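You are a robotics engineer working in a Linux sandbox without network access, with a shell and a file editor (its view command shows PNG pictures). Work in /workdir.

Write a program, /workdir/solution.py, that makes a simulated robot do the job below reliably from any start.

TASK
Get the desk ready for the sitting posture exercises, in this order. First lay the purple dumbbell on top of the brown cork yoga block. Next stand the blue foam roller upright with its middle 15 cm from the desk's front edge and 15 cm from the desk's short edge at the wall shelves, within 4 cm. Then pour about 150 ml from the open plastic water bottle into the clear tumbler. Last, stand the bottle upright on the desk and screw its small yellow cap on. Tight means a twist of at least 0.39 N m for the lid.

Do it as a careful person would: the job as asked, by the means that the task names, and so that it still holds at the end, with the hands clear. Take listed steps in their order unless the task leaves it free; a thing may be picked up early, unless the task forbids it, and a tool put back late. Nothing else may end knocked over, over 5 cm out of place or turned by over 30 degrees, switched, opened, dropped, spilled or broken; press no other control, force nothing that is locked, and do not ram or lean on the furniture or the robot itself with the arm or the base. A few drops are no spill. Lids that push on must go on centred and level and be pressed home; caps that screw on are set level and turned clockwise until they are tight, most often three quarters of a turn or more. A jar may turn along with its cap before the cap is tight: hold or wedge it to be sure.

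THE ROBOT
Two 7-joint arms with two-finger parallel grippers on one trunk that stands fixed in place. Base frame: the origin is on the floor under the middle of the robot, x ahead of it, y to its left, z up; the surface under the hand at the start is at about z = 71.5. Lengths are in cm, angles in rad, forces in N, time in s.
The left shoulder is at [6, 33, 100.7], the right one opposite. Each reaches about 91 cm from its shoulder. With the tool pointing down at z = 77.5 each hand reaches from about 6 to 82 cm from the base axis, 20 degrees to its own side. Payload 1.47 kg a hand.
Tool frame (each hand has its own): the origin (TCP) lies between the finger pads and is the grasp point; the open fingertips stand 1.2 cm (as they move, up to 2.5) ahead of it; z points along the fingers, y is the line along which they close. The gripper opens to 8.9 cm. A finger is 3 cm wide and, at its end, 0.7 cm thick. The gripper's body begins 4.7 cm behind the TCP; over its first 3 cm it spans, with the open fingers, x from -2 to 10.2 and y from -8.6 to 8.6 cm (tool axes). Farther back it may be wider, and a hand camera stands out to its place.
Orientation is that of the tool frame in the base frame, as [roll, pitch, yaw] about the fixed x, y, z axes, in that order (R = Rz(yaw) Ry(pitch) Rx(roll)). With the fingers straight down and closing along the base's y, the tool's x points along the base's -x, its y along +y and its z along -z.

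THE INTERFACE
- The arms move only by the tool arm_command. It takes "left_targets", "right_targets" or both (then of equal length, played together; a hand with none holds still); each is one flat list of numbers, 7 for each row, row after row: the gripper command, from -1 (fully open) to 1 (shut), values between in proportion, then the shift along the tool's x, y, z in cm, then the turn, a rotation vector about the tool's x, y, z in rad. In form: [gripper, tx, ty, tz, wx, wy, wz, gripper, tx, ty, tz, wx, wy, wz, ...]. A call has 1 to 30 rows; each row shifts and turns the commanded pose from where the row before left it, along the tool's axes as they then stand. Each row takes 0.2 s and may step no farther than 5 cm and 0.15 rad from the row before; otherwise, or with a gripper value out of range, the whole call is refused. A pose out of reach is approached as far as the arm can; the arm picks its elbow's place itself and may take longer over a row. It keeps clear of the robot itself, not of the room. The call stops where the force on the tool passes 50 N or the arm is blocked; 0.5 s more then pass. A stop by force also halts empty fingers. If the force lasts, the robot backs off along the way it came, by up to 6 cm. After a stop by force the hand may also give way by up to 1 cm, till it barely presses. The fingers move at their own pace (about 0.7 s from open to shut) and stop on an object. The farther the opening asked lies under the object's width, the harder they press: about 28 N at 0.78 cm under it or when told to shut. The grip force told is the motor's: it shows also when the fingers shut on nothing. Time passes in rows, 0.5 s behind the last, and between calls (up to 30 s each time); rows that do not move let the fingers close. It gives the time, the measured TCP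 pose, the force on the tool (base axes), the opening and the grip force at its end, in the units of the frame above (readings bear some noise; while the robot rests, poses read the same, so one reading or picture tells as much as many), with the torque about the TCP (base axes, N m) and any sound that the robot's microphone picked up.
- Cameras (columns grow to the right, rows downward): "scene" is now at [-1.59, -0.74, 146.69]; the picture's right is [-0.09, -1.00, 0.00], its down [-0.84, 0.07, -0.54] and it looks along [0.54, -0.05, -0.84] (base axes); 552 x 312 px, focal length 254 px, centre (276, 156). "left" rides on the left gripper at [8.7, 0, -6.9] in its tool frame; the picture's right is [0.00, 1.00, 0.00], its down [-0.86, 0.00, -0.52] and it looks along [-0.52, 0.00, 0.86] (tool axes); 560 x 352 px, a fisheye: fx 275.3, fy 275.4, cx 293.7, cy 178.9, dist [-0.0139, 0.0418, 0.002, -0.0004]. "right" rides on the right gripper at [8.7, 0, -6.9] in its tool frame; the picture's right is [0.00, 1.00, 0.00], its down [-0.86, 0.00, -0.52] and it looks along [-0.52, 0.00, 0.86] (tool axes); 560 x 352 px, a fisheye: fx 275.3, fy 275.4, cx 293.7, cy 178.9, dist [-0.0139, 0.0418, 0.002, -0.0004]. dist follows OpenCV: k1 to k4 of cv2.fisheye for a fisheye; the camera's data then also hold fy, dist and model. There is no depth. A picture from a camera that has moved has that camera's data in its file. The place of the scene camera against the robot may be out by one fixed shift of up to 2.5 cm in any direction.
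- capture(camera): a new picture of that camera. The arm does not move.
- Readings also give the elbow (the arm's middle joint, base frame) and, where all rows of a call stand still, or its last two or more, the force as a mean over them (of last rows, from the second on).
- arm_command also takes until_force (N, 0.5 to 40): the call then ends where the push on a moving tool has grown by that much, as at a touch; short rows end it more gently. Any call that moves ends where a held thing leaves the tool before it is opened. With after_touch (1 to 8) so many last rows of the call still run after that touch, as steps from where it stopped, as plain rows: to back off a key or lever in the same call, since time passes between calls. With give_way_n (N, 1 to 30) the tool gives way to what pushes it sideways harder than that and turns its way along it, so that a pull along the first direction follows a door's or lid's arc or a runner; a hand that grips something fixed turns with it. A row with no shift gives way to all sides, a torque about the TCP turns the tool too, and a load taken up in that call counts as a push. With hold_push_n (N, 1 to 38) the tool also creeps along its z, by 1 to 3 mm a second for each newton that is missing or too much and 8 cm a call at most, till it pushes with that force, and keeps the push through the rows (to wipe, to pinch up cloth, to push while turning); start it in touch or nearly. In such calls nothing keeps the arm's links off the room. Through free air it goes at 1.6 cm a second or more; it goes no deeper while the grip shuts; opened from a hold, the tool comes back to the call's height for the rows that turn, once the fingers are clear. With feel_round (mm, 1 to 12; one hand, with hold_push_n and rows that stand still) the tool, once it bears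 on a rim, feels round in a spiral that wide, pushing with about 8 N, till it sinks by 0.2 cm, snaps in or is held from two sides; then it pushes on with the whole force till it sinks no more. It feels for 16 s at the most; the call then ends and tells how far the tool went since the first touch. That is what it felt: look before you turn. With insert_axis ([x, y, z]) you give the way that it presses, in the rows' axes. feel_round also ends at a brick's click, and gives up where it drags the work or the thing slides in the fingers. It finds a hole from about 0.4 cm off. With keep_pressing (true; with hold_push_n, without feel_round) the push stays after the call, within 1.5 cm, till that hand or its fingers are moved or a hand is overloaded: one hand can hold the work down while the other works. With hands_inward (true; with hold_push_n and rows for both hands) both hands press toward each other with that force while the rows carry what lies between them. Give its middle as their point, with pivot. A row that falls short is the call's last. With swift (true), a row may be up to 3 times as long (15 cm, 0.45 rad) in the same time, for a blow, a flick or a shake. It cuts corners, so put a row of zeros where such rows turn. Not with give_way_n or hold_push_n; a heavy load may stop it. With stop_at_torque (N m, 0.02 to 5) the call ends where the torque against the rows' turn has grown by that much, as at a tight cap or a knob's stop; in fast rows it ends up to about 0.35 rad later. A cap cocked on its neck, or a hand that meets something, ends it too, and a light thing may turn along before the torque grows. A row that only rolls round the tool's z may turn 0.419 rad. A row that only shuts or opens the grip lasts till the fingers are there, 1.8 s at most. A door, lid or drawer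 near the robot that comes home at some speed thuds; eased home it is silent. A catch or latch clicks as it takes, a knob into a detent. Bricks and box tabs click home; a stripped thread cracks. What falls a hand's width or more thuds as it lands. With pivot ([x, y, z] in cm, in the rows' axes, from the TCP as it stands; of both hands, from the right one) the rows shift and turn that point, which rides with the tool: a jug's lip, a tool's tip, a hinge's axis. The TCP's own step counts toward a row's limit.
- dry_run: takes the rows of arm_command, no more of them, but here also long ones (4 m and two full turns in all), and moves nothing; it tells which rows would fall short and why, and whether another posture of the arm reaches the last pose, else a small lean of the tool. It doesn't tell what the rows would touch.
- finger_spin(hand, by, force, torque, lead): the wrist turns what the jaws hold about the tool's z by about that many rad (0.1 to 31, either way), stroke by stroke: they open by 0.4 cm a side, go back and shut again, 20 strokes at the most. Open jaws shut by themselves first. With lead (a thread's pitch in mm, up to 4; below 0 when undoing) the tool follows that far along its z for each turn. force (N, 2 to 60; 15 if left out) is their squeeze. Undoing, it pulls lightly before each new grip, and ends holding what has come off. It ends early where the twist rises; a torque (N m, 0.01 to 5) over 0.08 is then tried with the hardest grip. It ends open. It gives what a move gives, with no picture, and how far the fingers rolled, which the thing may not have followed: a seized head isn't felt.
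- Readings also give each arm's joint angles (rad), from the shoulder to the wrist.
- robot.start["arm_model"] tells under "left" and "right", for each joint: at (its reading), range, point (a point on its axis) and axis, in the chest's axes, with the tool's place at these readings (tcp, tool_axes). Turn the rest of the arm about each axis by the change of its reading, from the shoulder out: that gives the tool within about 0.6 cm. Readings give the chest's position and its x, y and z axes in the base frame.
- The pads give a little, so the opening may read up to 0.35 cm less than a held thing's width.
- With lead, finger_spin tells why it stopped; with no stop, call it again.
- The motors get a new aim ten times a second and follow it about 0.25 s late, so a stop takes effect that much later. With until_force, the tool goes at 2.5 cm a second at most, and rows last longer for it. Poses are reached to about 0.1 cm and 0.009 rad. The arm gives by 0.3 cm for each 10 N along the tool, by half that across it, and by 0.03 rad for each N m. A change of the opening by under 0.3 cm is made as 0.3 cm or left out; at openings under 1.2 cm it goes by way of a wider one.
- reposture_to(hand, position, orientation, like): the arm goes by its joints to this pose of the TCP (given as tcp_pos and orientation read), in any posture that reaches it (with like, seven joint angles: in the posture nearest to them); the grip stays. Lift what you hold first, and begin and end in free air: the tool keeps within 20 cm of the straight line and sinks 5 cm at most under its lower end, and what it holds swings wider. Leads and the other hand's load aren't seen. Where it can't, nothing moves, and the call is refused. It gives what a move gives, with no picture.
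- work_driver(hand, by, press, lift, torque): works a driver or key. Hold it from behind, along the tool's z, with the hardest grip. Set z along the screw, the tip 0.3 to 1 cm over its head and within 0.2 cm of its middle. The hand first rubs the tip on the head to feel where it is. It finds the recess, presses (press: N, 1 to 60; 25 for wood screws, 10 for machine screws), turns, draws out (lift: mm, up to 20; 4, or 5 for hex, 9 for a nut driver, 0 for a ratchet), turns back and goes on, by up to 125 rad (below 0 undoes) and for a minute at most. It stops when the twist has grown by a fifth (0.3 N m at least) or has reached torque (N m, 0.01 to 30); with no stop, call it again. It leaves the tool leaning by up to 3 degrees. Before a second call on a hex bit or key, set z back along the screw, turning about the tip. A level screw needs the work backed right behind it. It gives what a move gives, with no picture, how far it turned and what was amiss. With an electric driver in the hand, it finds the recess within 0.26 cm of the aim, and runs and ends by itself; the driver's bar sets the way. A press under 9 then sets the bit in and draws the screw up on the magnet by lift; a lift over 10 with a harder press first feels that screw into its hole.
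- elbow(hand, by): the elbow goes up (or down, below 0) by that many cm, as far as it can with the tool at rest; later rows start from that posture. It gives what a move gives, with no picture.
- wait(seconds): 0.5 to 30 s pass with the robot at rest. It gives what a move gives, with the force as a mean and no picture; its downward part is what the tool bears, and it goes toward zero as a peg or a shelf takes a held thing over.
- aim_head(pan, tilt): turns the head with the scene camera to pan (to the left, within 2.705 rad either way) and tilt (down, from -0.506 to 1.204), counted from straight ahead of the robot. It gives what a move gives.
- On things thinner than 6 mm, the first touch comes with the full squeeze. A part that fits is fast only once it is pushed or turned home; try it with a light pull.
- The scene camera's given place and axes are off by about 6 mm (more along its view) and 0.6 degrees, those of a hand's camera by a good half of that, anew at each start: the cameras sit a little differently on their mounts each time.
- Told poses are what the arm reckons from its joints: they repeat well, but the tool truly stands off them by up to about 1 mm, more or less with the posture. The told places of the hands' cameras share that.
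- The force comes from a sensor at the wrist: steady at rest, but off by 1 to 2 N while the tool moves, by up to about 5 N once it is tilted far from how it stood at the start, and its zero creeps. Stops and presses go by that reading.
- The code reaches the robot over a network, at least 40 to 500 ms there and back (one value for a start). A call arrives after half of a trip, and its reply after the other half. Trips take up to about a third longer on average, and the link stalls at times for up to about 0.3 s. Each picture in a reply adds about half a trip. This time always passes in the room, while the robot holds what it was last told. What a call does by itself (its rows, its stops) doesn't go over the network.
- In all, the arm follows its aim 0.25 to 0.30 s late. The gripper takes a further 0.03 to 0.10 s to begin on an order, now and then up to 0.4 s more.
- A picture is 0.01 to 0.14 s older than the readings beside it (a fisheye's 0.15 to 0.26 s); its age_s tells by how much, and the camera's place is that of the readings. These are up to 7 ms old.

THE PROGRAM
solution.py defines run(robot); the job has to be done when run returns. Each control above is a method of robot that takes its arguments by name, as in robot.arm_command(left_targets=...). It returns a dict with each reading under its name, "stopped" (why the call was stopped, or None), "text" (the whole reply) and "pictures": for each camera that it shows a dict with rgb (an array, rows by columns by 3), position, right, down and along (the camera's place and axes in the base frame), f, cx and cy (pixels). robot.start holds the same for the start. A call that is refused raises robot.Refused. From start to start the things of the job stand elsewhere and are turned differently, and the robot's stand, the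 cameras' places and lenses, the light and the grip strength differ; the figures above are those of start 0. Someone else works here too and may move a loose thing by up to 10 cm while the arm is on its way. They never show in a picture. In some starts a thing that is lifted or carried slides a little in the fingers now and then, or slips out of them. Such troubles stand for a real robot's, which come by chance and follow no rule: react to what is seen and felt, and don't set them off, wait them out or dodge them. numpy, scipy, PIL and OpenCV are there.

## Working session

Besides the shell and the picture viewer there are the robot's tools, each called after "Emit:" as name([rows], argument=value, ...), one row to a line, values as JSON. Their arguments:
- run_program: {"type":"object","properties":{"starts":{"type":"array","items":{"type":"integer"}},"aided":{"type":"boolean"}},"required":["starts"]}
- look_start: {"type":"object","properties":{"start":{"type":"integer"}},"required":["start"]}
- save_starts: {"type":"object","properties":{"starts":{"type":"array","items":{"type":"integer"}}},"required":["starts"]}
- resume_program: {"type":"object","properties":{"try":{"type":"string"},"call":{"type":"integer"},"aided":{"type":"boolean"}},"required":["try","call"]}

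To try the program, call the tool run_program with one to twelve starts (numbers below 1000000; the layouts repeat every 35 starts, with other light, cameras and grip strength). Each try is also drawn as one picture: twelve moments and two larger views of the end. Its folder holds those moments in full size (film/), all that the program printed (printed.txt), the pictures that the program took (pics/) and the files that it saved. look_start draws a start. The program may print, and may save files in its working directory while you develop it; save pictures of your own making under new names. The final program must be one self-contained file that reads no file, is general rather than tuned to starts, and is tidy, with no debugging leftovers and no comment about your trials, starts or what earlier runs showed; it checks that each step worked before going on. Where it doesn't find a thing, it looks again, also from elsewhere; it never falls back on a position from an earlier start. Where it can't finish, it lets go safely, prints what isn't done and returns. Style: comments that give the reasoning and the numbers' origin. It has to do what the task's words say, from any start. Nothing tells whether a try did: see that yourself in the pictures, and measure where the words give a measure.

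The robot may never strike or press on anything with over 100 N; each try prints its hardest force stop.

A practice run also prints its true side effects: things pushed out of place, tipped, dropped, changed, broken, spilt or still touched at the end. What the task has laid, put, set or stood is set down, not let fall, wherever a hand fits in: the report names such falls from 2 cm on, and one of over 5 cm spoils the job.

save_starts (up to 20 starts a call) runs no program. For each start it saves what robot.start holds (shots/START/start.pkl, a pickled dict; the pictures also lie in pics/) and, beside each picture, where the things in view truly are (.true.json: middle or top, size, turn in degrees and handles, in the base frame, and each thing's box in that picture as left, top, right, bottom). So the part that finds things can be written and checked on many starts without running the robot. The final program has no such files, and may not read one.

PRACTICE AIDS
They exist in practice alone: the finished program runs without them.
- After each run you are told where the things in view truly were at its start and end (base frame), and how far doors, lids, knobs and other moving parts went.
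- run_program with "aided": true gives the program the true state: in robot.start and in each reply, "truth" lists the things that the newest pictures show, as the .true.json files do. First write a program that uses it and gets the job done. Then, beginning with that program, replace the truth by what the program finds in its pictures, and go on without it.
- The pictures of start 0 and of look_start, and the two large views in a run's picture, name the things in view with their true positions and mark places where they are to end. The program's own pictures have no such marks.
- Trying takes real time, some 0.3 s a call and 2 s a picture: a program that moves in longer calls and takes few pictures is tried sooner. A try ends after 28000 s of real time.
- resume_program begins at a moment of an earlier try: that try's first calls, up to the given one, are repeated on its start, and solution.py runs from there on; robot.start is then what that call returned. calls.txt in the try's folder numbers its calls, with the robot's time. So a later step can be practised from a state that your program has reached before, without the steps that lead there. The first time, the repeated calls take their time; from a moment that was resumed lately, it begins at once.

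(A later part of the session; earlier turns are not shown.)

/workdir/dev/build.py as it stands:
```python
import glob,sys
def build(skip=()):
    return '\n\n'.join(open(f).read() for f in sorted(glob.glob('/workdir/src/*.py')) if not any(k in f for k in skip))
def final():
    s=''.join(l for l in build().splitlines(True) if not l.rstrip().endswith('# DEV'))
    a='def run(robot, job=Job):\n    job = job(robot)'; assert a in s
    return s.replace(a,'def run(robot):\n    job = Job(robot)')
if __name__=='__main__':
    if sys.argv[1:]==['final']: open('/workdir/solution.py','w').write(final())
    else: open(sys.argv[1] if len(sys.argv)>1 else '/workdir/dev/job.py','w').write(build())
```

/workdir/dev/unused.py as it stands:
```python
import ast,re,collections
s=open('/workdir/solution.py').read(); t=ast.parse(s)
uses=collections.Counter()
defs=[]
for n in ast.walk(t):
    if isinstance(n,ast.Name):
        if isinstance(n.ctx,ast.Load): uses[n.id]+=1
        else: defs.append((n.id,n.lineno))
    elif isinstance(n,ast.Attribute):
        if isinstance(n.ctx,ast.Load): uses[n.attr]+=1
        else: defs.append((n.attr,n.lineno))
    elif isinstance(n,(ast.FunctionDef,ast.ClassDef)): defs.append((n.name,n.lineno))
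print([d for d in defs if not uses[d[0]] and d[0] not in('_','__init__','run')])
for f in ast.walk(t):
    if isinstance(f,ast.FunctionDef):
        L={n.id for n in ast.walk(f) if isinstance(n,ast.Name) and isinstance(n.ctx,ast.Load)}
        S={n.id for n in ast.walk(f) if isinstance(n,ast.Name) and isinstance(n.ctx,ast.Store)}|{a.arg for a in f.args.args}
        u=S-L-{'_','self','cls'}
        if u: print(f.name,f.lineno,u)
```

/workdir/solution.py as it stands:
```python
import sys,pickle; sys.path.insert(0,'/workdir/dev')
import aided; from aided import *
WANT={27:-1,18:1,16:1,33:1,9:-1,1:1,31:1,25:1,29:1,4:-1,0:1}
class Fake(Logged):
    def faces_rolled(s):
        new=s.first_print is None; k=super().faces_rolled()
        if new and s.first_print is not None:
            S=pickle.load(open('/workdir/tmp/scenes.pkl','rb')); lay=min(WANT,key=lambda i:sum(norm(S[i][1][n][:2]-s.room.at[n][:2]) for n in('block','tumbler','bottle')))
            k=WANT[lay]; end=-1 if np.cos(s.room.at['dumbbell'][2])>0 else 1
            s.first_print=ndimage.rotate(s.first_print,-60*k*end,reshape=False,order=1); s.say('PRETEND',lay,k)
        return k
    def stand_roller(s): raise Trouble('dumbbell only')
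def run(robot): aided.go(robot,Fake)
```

Emit:
run_program(starts=[2022,2020,2034,2013,2004,2030], aided=true)

```text
start 2022: the program ran to its end; ended at 133 s after 84 calls; force stops 0; side effects: dumbbell tipped; picture: runs/038_start2022/film.png
truly, at the start (base frame, cm): dumbbell middle [37.0, 3.0, 74.1], turned 0.0 degrees; yoga block middle [74.6, 36.0, 75.2], turned 38.0 degrees; foam roller middle [39.1, 16.6, 86.5], turned -115.0 degrees; desk top [66.5, -30.0, 71.5], turned -90.0 degrees; water bottle middle [38.1, -11.1, 82.1], turned -95.0 degrees; tumbler middle [28.4, -34.1, 76.1], turned 150.0 degrees; start key middle [55.7, -19.5, 75.1], slid to -0.0 (shut 0.0, open 0.2); timer dial middle [57.4, -11.6, 75.9], turned to 0.0 degrees (shut 0.0, open 270.0); stretch timer middle [57.0, -15.0, 73.3], turned -90.0 degrees; lid middle [29.0, -5.0, 72.1], turned -90.0 degrees; hourglass middle [68.5, -25.5, 77.7], turned -90.0 degrees
truly, at the end (base frame, cm): dumbbell middle [74.5, 35.5, 81.6], turned 35.0 degrees; yoga block middle [74.6, 36.0, 75.2], turned 38.0 degrees; foam roller middle [39.1, 16.6, 86.5], turned -115.0 degrees; desk top [66.5, -30.0, 71.5], turned -90.0 degrees; water bottle middle [38.1, -11.1, 82.1], turned -95.0 degrees; tumbler middle [28.4, -34.1, 76.1], turned 150.0 degrees; massage ball middle [61.0, 12.0, 75.2], turned -90.0 degrees; resistance tube grip middle [69.8, 14.6, 72.8], turned -90.0 degrees; massage ball middle [61.0, 4.0, 75.2], turned -90.0 degrees; ball tray middle [61.0, 8.0, 73.0], turned -90.0 degrees; resistance tube middle [78.8, 0.7, 72.1]; resistance tube grip middle [87.8, 14.6, 72.8], turned -90.0 degrees; timer dial middle [57.4, -11.6, 75.9], turned to 0.0 degrees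 (shut 0.0, open 270.0)
truly, parts that move: start key slides from 0 (shut) to 2 (open) mm: -0 at the start, -0 to -0 on the way, -0 at the end; timer dial turns from 0 (shut) to 270 (open) degrees: 0 at the start, 0 to 0 on the way, 0 at the end
Traceback (most recent call last):
  File "/workdir/dev/job.py", line 2299, in run
    job.attempt(*steps[0][1:])
    ~~~~~~~~~~~^^^^^^^^^^^^^^^
  File "/workdir/dev/aided.py", line 86, in attempt
    s.tag=step.__name__; s.say('==',s.tag); return super().attempt(step,needs)
                                                   ~~~~~~~~~~~~~~~^^^^^^^^^^^^
  File "/workdir/dev/job.py", line 2282, in attempt
    return step()
  File "solution.py", line 12, in stand_roller
    def stand_roller(s): raise Trouble('dumbbell only')
                         ^^^^^^^^^^^^^^^^^^^^^^^^^^^^^^
job.Trouble: dumbbell only
Stopped: dumbbell only. Not done: the roller is not in its place; the water is not poured; the cap is not screwed on.

start 2020: the program ran to its end; ended at 239 s after 136 calls; force stops 0; side effects: dumbbell tipped; picture: runs/038_start2020/film.png
truly, at the start (base frame, cm): dumbbell middle [37.0, 3.0, 74.1], turned 0.0 degrees; yoga block middle [73.4, 36.1, 75.2], turned -41.0 degrees; foam roller middle [35.3, 18.0, 86.5], turned -48.0 degrees; desk top [66.5, -30.0, 71.5], turned -90.0 degrees; water bottle middle [42.3, -9.9, 82.1], turned 65.0 degrees; tumbler middle [34.6, -33.4, 76.1], turned 175.0 degrees; hourglass middle [68.5, -25.5, 77.7], turned -90.0 degrees; start key middle [55.7, -19.5, 75.1], slid to -0.0 (shut 0.0, open 0.2); timer dial middle [57.5, -11.6, 75.9], turned to 0.0 degrees (shut 0.0, open 270.0); stretch timer middle [57.0, -15.0, 73.3], turned -90.0 degrees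; face cloth middle [66.1, -47.1, 71.8], its own corners [[50.6, -31.3, 71.8], [50.3, -61.5, 71.8], [80.7, -62.3, 71.8], [80.9, -32.1, 71.8]], 100% lying open
truly, at the end (base frame, cm): dumbbell middle [73.3, 36.4, 81.6], turned -40.0 degrees; yoga block middle [73.4, 36.1, 75.2], turned -41.0 degrees; foam roller middle [35.3, 18.0, 86.5], turned -48.0 degrees; desk top [66.5, -30.0, 71.5], turned -90.0 degrees; water bottle middle [42.3, -9.9, 82.1], turned 65.0 degrees; tumbler middle [34.6, -33.4, 76.1], turned 175.0 degrees; hourglass middle [68.5, -25.5, 77.7], turned -90.0 degrees; timer dial middle [57.5, -11.6, 75.9], turned to 0.0 degrees (shut 0.0, open 270.0); start key middle [55.7, -19.5, 75.1], slid to -0.0 (shut 0.0, open 0.2); stretch timer middle [57.0, -15.0, 73.3], turned -90.0 degrees; massage ball middle [61.0, 12.0, 75.2], turned -90.0 degrees; massage ball middle [61.0, 4.0, 75.2], turned -90.0 degrees; resistance tube grip middle [69.8, 14.6, 72.8], turned -90.0 degrees; resistance tube middle [78.8, 0.7, 72.1]; water jug middle [98.0, -15.0, 82.0], turned -80.0 degrees; sponge middle [86.0, -34.0, 73.1]
truly, parts that move: start key slides from 0 (shut) to 2 (open) mm: -0 at the start, -0 to -0 on the way, -0 at the end; timer dial turns from 0 (shut) to 270 (open) degrees: 0 at the start, 0 to 0 on the way, 0 at the end
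lay_dumbbell: no way for the arms past each other; trying again
Traceback (most recent call last):
  File "/workdir/dev/job.py", line 2299, in run
    job.attempt(*steps[0][1:])
    ~~~~~~~~~~~^^^^^^^^^^^^^^^
  File "/workdir/dev/aided.py", line 86, in attempt
    s.tag=step.__name__; s.say('==',s.tag); return super().attempt(step,needs)
                                                   ~~~~~~~~~~~~~~~^^^^^^^^^^^^
  File "/workdir/dev/job.py", line 2282, in attempt
    return step()
  File "solution.py", line 12, in stand_roller
    def stand_roller(s): raise Trouble('dumbbell only')
                         ^^^^^^^^^^^^^^^^^^^^^^^^^^^^^^
job.Trouble: dumbbell only
Stopped: dumbbell only. Not done: the roller is not in its place; the water is not poured; the cap is not screwed on.

start 2034: the program ran to its end; ended at 485 s after 235 calls; force stops 0; side effects: dumbbell tipped; picture: runs/038_start2034/film.png
truly, at the start (base frame, cm): dumbbell middle [37.0, 3.0, 74.1], turned 0.0 degrees; yoga block middle [55.3, 36.1, 75.2], turned 103.0 degrees; foam roller middle [37.0, 15.0, 86.5], turned -90.0 degrees; desk top [66.5, -30.0, 71.5], turned -90.0 degrees; water bottle middle [31.6, -13.2, 82.1], turned 121.0 degrees; tumbler middle [42.2, -15.9, 76.1], turned 75.0 degrees; lid middle [29.0, -5.0, 72.1], turned -90.0 degrees; massage ball middle [61.0, 12.0, 75.2], turned -90.0 degrees; timer dial middle [57.4, -11.6, 75.9], turned to 0.0 degrees (shut 0.0, open 270.0); start key middle [55.7, -19.5, 75.1], slid to -0.0 (shut 0.0, open 0.2); stretch timer middle [57.0, -15.0, 73.3], turned -90.0 degrees; massage ball middle [61.0, 4.0, 75.2], turned -90.0 degrees; ball tray middle [61.0, 8.0, 73.0], turned -90.0 degrees
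truly, at the end (base frame, cm): dumbbell middle [55.2, 36.1, 81.6], turned 103.0 degrees; yoga block middle [55.3, 36.1, 75.2], turned 103.0 degrees; foam roller middle [37.0, 15.0, 86.5], turned -90.0 degrees; desk top [66.5, -30.0, 71.5], turned -90.0 degrees; water bottle middle [31.6, -13.2, 82.1], turned 121.0 degrees; tumbler middle [42.2, -15.9, 76.1], turned 75.0 degrees; timer dial middle [57.4, -11.6, 75.9], turned to 0.0 degrees (shut 0.0, open 270.0); massage ball middle [61.0, 4.0, 75.2], turned -90.0 degrees; hourglass middle [68.5, -25.5, 77.7], turned -90.0 degrees; stretch timer middle [57.0, -15.0, 73.3], turned -90.0 degrees; start key middle [55.7, -19.5, 75.1], slid to -0.0 (shut 0.0, open 0.2); massage ball middle [61.0, 12.0, 75.2], turned -90.0 degrees; resistance tube middle [78.8, 0.7, 72.1]; ball tray middle [61.0, 8.0, 73.0], turned -90.0 degrees; resistance tube grip middle [69.8, 14.6, 72.8], turned -90.0 degrees; water jug middle [98.0, -15.0, 82.0], turned -80.0 degrees
truly, parts that move: timer dial turns from 0 (shut) to 270 (open) degrees: 0 at the start, 0 to 0 on the way, 0 at the end; start key slides from 0 (shut) to 2 (open) mm: -0 at the start, -0 to -0 on the way, -0 at the end; left pedal turns from 0 (shut) to 360 (open) degrees: -0 at the start, -0 to -0 on the way, -0 at the end
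Traceback (most recent call last):
  File "/workdir/dev/job.py", line 2299, in run
    job.attempt(*steps[0][1:])
    ~~~~~~~~~~~^^^^^^^^^^^^^^^
  File "/workdir/dev/aided.py", line 86, in attempt
    s.tag=step.__name__; s.say('==',s.tag); return super().attempt(step,needs)
                                                   ~~~~~~~~~~~~~~~^^^^^^^^^^^^
  File "/workdir/dev/job.py", line 2282, in attempt
    return step()
  File "solution.py", line 12, in stand_roller
    def stand_roller(s): raise Trouble('dumbbell only')
                         ^^^^^^^^^^^^^^^^^^^^^^^^^^^^^^
job.Trouble: dumbbell only
Stopped: dumbbell only. Not done: the roller is not in its place; the water is not poured; the cap is not screwed on.

start 2013: the program ran to its end; ended at 245 s after 128 calls; force stops 0; side effects: dumbbell tipped; picture: runs/038_start2013/film.png
truly, at the start (base frame, cm): dumbbell middle [55.0, 1.0, 74.1], turned 93.0 degrees; yoga block middle [79.0, 28.6, 75.2], turned 28.0 degrees; foam roller middle [42.2, 12.7, 86.5], turned -9.0 degrees; desk top [71.5, -35.0, 71.5], turned -90.0 degrees; water bottle middle [41.4, -17.7, 82.1], turned 143.0 degrees; tumbler middle [42.3, -37.6, 76.1], turned 168.0 degrees; lid middle [34.0, -10.0, 72.1], turned -90.0 degrees; massage ball middle [66.0, 7.0, 75.2], turned -90.0 degrees
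truly, at the end (base frame, cm): dumbbell middle [79.1, 27.2, 81.6], turned 25.0 degrees; yoga block middle [79.0, 28.6, 75.2], turned 28.0 degrees; foam roller middle [42.2, 12.7, 86.5], turned -9.0 degrees; desk top [71.5, -35.0, 71.5], turned -90.0 degrees; water bottle middle [41.4, -17.7, 82.1], turned 143.0 degrees; tumbler middle [42.3, -37.6, 76.1], turned 168.0 degrees; timer dial middle [62.4, -16.6, 75.9], turned to 0.0 degrees (shut 0.0, open 270.0); massage ball middle [66.0, -1.0, 75.2], turned -90.0 degrees; hourglass middle [73.5, -30.5, 77.7], turned -90.0 degrees; resistance tube middle [83.8, -4.3, 72.1]; stretch timer middle [62.0, -20.0, 73.3], turned -90.0 degrees; massage ball middle [66.0, 7.0, 75.2], turned -90.0 degrees; start key middle [60.7, -24.5, 75.1], slid to -0.0 (shut 0.0, open 0.2); water jug middle [103.0, -20.0, 82.0], turned -80.0 degrees; ball tray middle [66.0, 3.0, 73.0], turned -90.0 degrees; resistance tube grip middle [74.8, 9.6, 72.8], turned -90.0 degrees
truly, parts that move: timer dial turns from 0 (shut) to 270 (open) degrees: 0 at the start, 0 to 0 on the way, 0 at the end; start key slides from 0 (shut) to 2 (open) mm: -0 at the start, -0 to -0 on the way, -0 at the end
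Traceback (most recent call last):
  File "/workdir/dev/job.py", line 2299, in run
    job.attempt(*steps[0][1:])
    ~~~~~~~~~~~^^^^^^^^^^^^^^^
  File "/workdir/dev/aided.py", line 86, in attempt
    s.tag=step.__name__; s.say('==',s.tag); return super().attempt(step,needs)
                                                   ~~~~~~~~~~~~~~~^^^^^^^^^^^^
  File "/workdir/dev/job.py", line 2282, in attempt
    return step()
  File "solution.py", line 12, in stand_roller
    def stand_roller(s): raise Trouble('dumbbell only')
                         ^^^^^^^^^^^^^^^^^^^^^^^^^^^^^^
job.Trouble: dumbbell only
Stopped: dumbbell only. Not done: the roller is not in its place; the water is not poured; the cap is not screwed on.

start 2004: the program ran to its end; ended at 142 s after 85 calls; force stops 0; side effects: dumbbell tipped; picture: runs/038_start2004/film.png
truly, at the start (base frame, cm): dumbbell middle [50.6, -2.4, 74.1], turned 1.0 degrees; yoga block middle [78.8, 32.1, 75.2], turned 179.0 degrees; foam roller middle [43.7, 20.3, 86.5], turned -80.0 degrees; desk top [71.5, -30.0, 71.5], turned -90.0 degrees; water bottle middle [46.6, -14.0, 82.1], turned -97.0 degrees; tumbler middle [33.9, -43.1, 76.1], turned 129.0 degrees; start key middle [60.7, -19.5, 75.1], slid to -0.0 (shut 0.0, open 0.2); lid middle [34.0, -5.0, 72.1], turned -90.0 degrees
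truly, at the end (base frame, cm): dumbbell middle [79.7, 32.5, 81.6], turned -1.0 degrees; yoga block middle [78.8, 32.1, 75.2], turned 179.0 degrees; foam roller middle [43.7, 20.3, 86.5], turned -80.0 degrees; desk top [71.5, -30.0, 71.5], turned -90.0 degrees; water bottle middle [46.6, -14.0, 82.1], turned -97.0 degrees; tumbler middle [33.9, -43.1, 76.1], turned 129.0 degrees; hourglass middle [73.5, -25.5, 77.7], turned -90.0 degrees; timer dial middle [62.5, -11.5, 75.9], turned to 0.0 degrees (shut 0.0, open 270.0); start key middle [60.7, -19.5, 75.1], slid to -0.0 (shut 0.0, open 0.2); stretch timer middle [62.0, -15.0, 73.3], turned -90.0 degrees; massage ball middle [66.0, 4.0, 75.2], turned -90.0 degrees; water jug middle [103.0, -15.0, 82.0], turned -80.0 degrees; resistance tube middle [83.8, 0.7, 72.1]; massage ball middle [66.0, 12.0, 75.2], turned -90.0 degrees; resistance tube grip middle [74.8, 14.6, 72.8], turned -90.0 degrees; ball tray middle [66.0, 8.0, 73.0], turned -90.0 degrees
truly, parts that move: start key slides from 0 (shut) to 2 (open) mm: -0 at the start, -0 to -0 on the way, -0 at the end; timer dial turns from 0 (shut) to 270 (open) degrees: 0 at the start, 0 to 0 on the way, 0 at the end; spray bottle trigger turns from 0 (shut) to 20 (open) degrees: -0 at the start, -0 to -0 on the way, -0 at the end
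Traceback (most recent call last):
  File "/workdir/dev/job.py", line 2299, in run
    job.attempt(*steps[0][1:])
    ~~~~~~~~~~~^^^^^^^^^^^^^^^
  File "/workdir/dev/aided.py", line 86, in attempt
    s.tag=step.__name__; s.say('==',s.tag); return super().attempt(step,needs)
                                                   ~~~~~~~~~~~~~~~^^^^^^^^^^^^
  File "/workdir/dev/job.py", line 2282, in attempt
    return step()
  File "solution.py", line 12, in stand_roller
    def stand_roller(s): raise Trouble('dumbbell only')
                         ^^^^^^^^^^^^^^^^^^^^^^^^^^^^^^
job.Trouble: dumbbell only
Stopped: dumbbell only. Not done: the roller is not in its place; the water is not poured; the cap is not screwed on.

start 2030: the program ran to its end; ended at 249 s after 140 calls; force stops 0; side effects: dumbbell tipped; picture: runs/038_start2030/film.png
truly, at the start (base frame, cm): dumbbell middle [37.0, 3.0, 74.1], turned 0.0 degrees; yoga block middle [58.4, 35.2, 75.2], turned -59.0 degrees; foam roller middle [37.0, 15.0, 86.5], turned -90.0 degrees; desk top [66.5, -30.0, 71.5], turned -90.0 degrees; water bottle middle [32.2, -21.8, 82.1], turned -127.0 degrees; tumbler middle [39.4, -41.1, 76.1], turned -98.0 degrees; start key middle [55.7, -19.5, 75.1], slid to -0.0 (shut 0.0, open 0.2); lid middle [29.0, -5.0, 72.1], turned -90.0 degrees; timer dial middle [57.4, -11.6, 75.9], turned to 0.0 degrees (shut 0.0, open 270.0); massage ball middle [61.0, 12.0, 75.2], turned -90.0 degrees; massage ball middle [61.0, 4.0, 75.2], turned -90.0 degrees; stretch timer middle [57.0, -15.0, 73.3], turned -90.0 degrees; ball tray middle [61.0, 8.0, 73.0], turned -90.0 degrees; hourglass middle [68.5, -25.5, 77.7], turned -90.0 degrees
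truly, at the end (base frame, cm): dumbbell middle [58.4, 35.3, 81.6], turned -60.0 degrees; yoga block middle [58.4, 35.2, 75.2], turned -59.0 degrees; foam roller middle [37.0, 15.0, 86.5], turned -90.0 degrees; desk top [66.5, -30.0, 71.5], turned -90.0 degrees; water bottle middle [32.2, -21.8, 82.1], turned -127.0 degrees; tumbler middle [39.4, -41.1, 76.1], turned -98.0 degrees; massage ball middle [61.0, 4.0, 75.2], turned -90.0 degrees; resistance tube middle [78.8, 0.7, 72.1]; timer dial middle [57.4, -11.6, 75.9], turned to 0.0 degrees (shut 0.0, open 270.0); hourglass middle [68.5, -25.5, 77.7], turned -90.0 degrees; massage ball middle [61.0, 12.0, 75.2], turned -90.0 degrees; ball tray middle [61.0, 8.0, 73.0], turned -90.0 degrees; stretch timer middle [57.0, -15.0, 73.3], turned -90.0 degrees; water jug middle [98.0, -15.0, 82.0], turned -80.0 degrees; resistance tube grip middle [69.8, 14.6, 72.8], turned -90.0 degrees; resistance tube grip middle [87.8, 14.6, 72.8], turned -90.0 degrees
truly, parts that move: start key slides from 0 (shut) to 2 (open) mm: -0 at the start, -0 to -0 on the way, -0 at the end; timer dial turns from 0 (shut) to 270 (open) degrees: 0 at the start, 0 to 0 on the way, 0 at the end
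Traceback (most recent call last):
  File "/workdir/dev/job.py", line 2299, in run
    job.attempt(*steps[0][1:])
    ~~~~~~~~~~~^^^^^^^^^^^^^^^
  File "/workdir/dev/aided.py", line 86, in attempt
    s.tag=step.__name__; s.say('==',s.tag); return super().attempt(step,needs)
                                                   ~~~~~~~~~~~~~~~^^^^^^^^^^^^
  File "/workdir/dev/job.py", line 2282, in attempt
    return step()
  File "solution.py", line 12, in stand_roller
    def stand_roller(s): raise Trouble('dumbbell only')
                         ^^^^^^^^^^^^^^^^^^^^^^^^^^^^^^
job.Trouble: dumbbell only
Stopped: dumbbell only. Not done: the roller is not in its place; the water is not poured; the cap is not screwed on.
```

```bash
cd /workdir; python3 dev/build.py final; for r in runs/038*; do echo "## $r"; grep -h -E 'PRETEND|faces rolled|prepared|PRINT lay|REFUSED|WRONG|NOT FOUND' $r/say.txt | sed 's/ \[ *-\?[0-9]*\.[0-9]* .*//' | cut -c1-70 | tr '\n' ';'; echo; done
```

```text
## runs/038_start2004
[12] WRONG tumbler [0, 1, 2, 3, 4];[21] faces rolled 0 true tilt 0 # 5 ;[21] PRETEND 9 -1;[39] prepared RollDumbbell right cost 9.7 gap 0.8;[85] faces rolled 0 true tilt 60 # 10 ;[103] prepared LayDumbbell left cost 5.1 gap 1.0;
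## runs/038_start2013
[19] WRONG bottle [0, 1, 2, 3, 4];[29] faces rolled 0 true tilt 0 # 5 ;[29] PRETEND 18 1;[62] prepared ShiftDumbbell right cost 11.5 gap 0.3;[118] faces rolled -1 true tilt 0 # 10 ;[141] prepared RollDumbbell left cost 10.9 gap 1.2;[186] faces rolled 0 true tilt 60 # 15 ;[202] prepared LayDumbbell left cost 7.8 gap 1.0;
## runs/038_start2020
[24] faces rolled 0 true tilt 0 # 5 ;[24] PRETEND 25 1;[47] prepared RollDumbbell right cost 13.1 gap 0.5;[92] faces rolled 0 true tilt 60 # 10 ;[123] prepared ShiftDumbbell left cost 11.5 gap 0.5;PRINT lay_dumbbell: no way for the arms past each other; trying again;[184] faces rolled 0 true tilt 60 # 20 ;[202] prepared LayDumbbell left cost 5.6 gap 1.1;
## runs/038_start2022
[20] faces rolled 0 true tilt 0 # 5 ;[20] PRETEND 27 -1;[40] prepared RollDumbbell left cost 11.3 gap 0.6;[79] faces rolled 0 true tilt 60 # 10 ;[95] prepared LayDumbbell left cost 6.7 gap 0.8;
## runs/038_start2030
[26] faces rolled 0 true tilt 0 # 5 ;[26] PRETEND 0 1;[57] prepared ShiftDumbbell right cost 8.0 gap 1.3;[127] faces rolled -1 true tilt 0 # 12 ;[152] prepared RollDumbbell right cost 6.3 gap 1.4;[196] faces rolled 0 true tilt 60 # 17 ;[210] prepared LayDumbbell left cost 4.5 gap 1.0;
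## runs/038_start2034
[29] faces rolled 0 true tilt 0 # 5 ;[29] PRETEND 4 -1;[59] prepared ShiftDumbbell left cost 13.3 gap 0.4;[141] faces rolled 1 true tilt 0 # 14 ;[181] prepared ShiftDumbbell right cost 10.1 gap 0.6;[244] faces rolled -1 true tilt 0 # 19 ;[277] prepared ShiftDumbbell right cost 10.0 gap 0.6;[332] faces rolled -1 true tilt 0 # 24 ;[367] prepared RollDumbbell right cost 7.6 gap 1.3;[423] faces rolled 0 true tilt 60 # 29 ;[442] prepared LayDumbbell left cost 5.3 gap 1.4;
```

```bash
cd /workdir; grep -h -E 'WRONG|MOVED' runs/038*/say.txt; python3 -c "import solution"; python3 dev/unused.py; grep -n 'def run' -A22 solution.py
```

```text
[12] WRONG tumbler [0, 1, 2, 3, 4] [-0.59 -1.05  0.  ]
[19] WRONG bottle [0, 1, 2, 3, 4] [ 0.07 -1.02  0.  ]
[]
steps 405 {'c'}
dislike 408 {'c'}
2280:def run(robot):
2281-    job = Job(robot)
2282-    steps = [("the dumbbell is not on the block", job.lay_dumbbell, FINDERS),
2283-             ("the roller is not in its place", job.stand_roller, ("roller", "bottle", "tumbler", "cap")),
2284-             ("the water is not poured", job.pour, ("bottle", "tumbler", "cap")),
2285-             ("the cap is not screwed on", job.screw_cap_on, ("bottle", "cap"))]
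2286-    try:
2287-        job.survey(FINDERS)
2288-        while steps:
2289-            job.attempt(*steps[0][1:])
2290-            steps.pop(0)
2291-    except Exception as trouble:         # whatever it was, nothing may be left hanging in the fingers
2292-        print(f"Stopped: {trouble}. Not done: " + "; ".join(step[0] for step in steps) + ".")
2293-        with suppress(robot.Refused):
2294-            job.free_hands()
2295-    else:
2296-        print(f"The job is done, with about {job.ml:.0f} ml in the tumbler.")
```

```bash
cd /workdir && wc -l solution.py && python3 -c "import ast;ast.parse(open('solution.py').read());print('ok')" && diff tmp/solution_v2.py solution.py
```

```text
2296 solution.py
ok
607a608
>         self.now = self.robot.wait(seconds=0.5)      # the arm is still settling, and pictures are up to 0.26 s old
```

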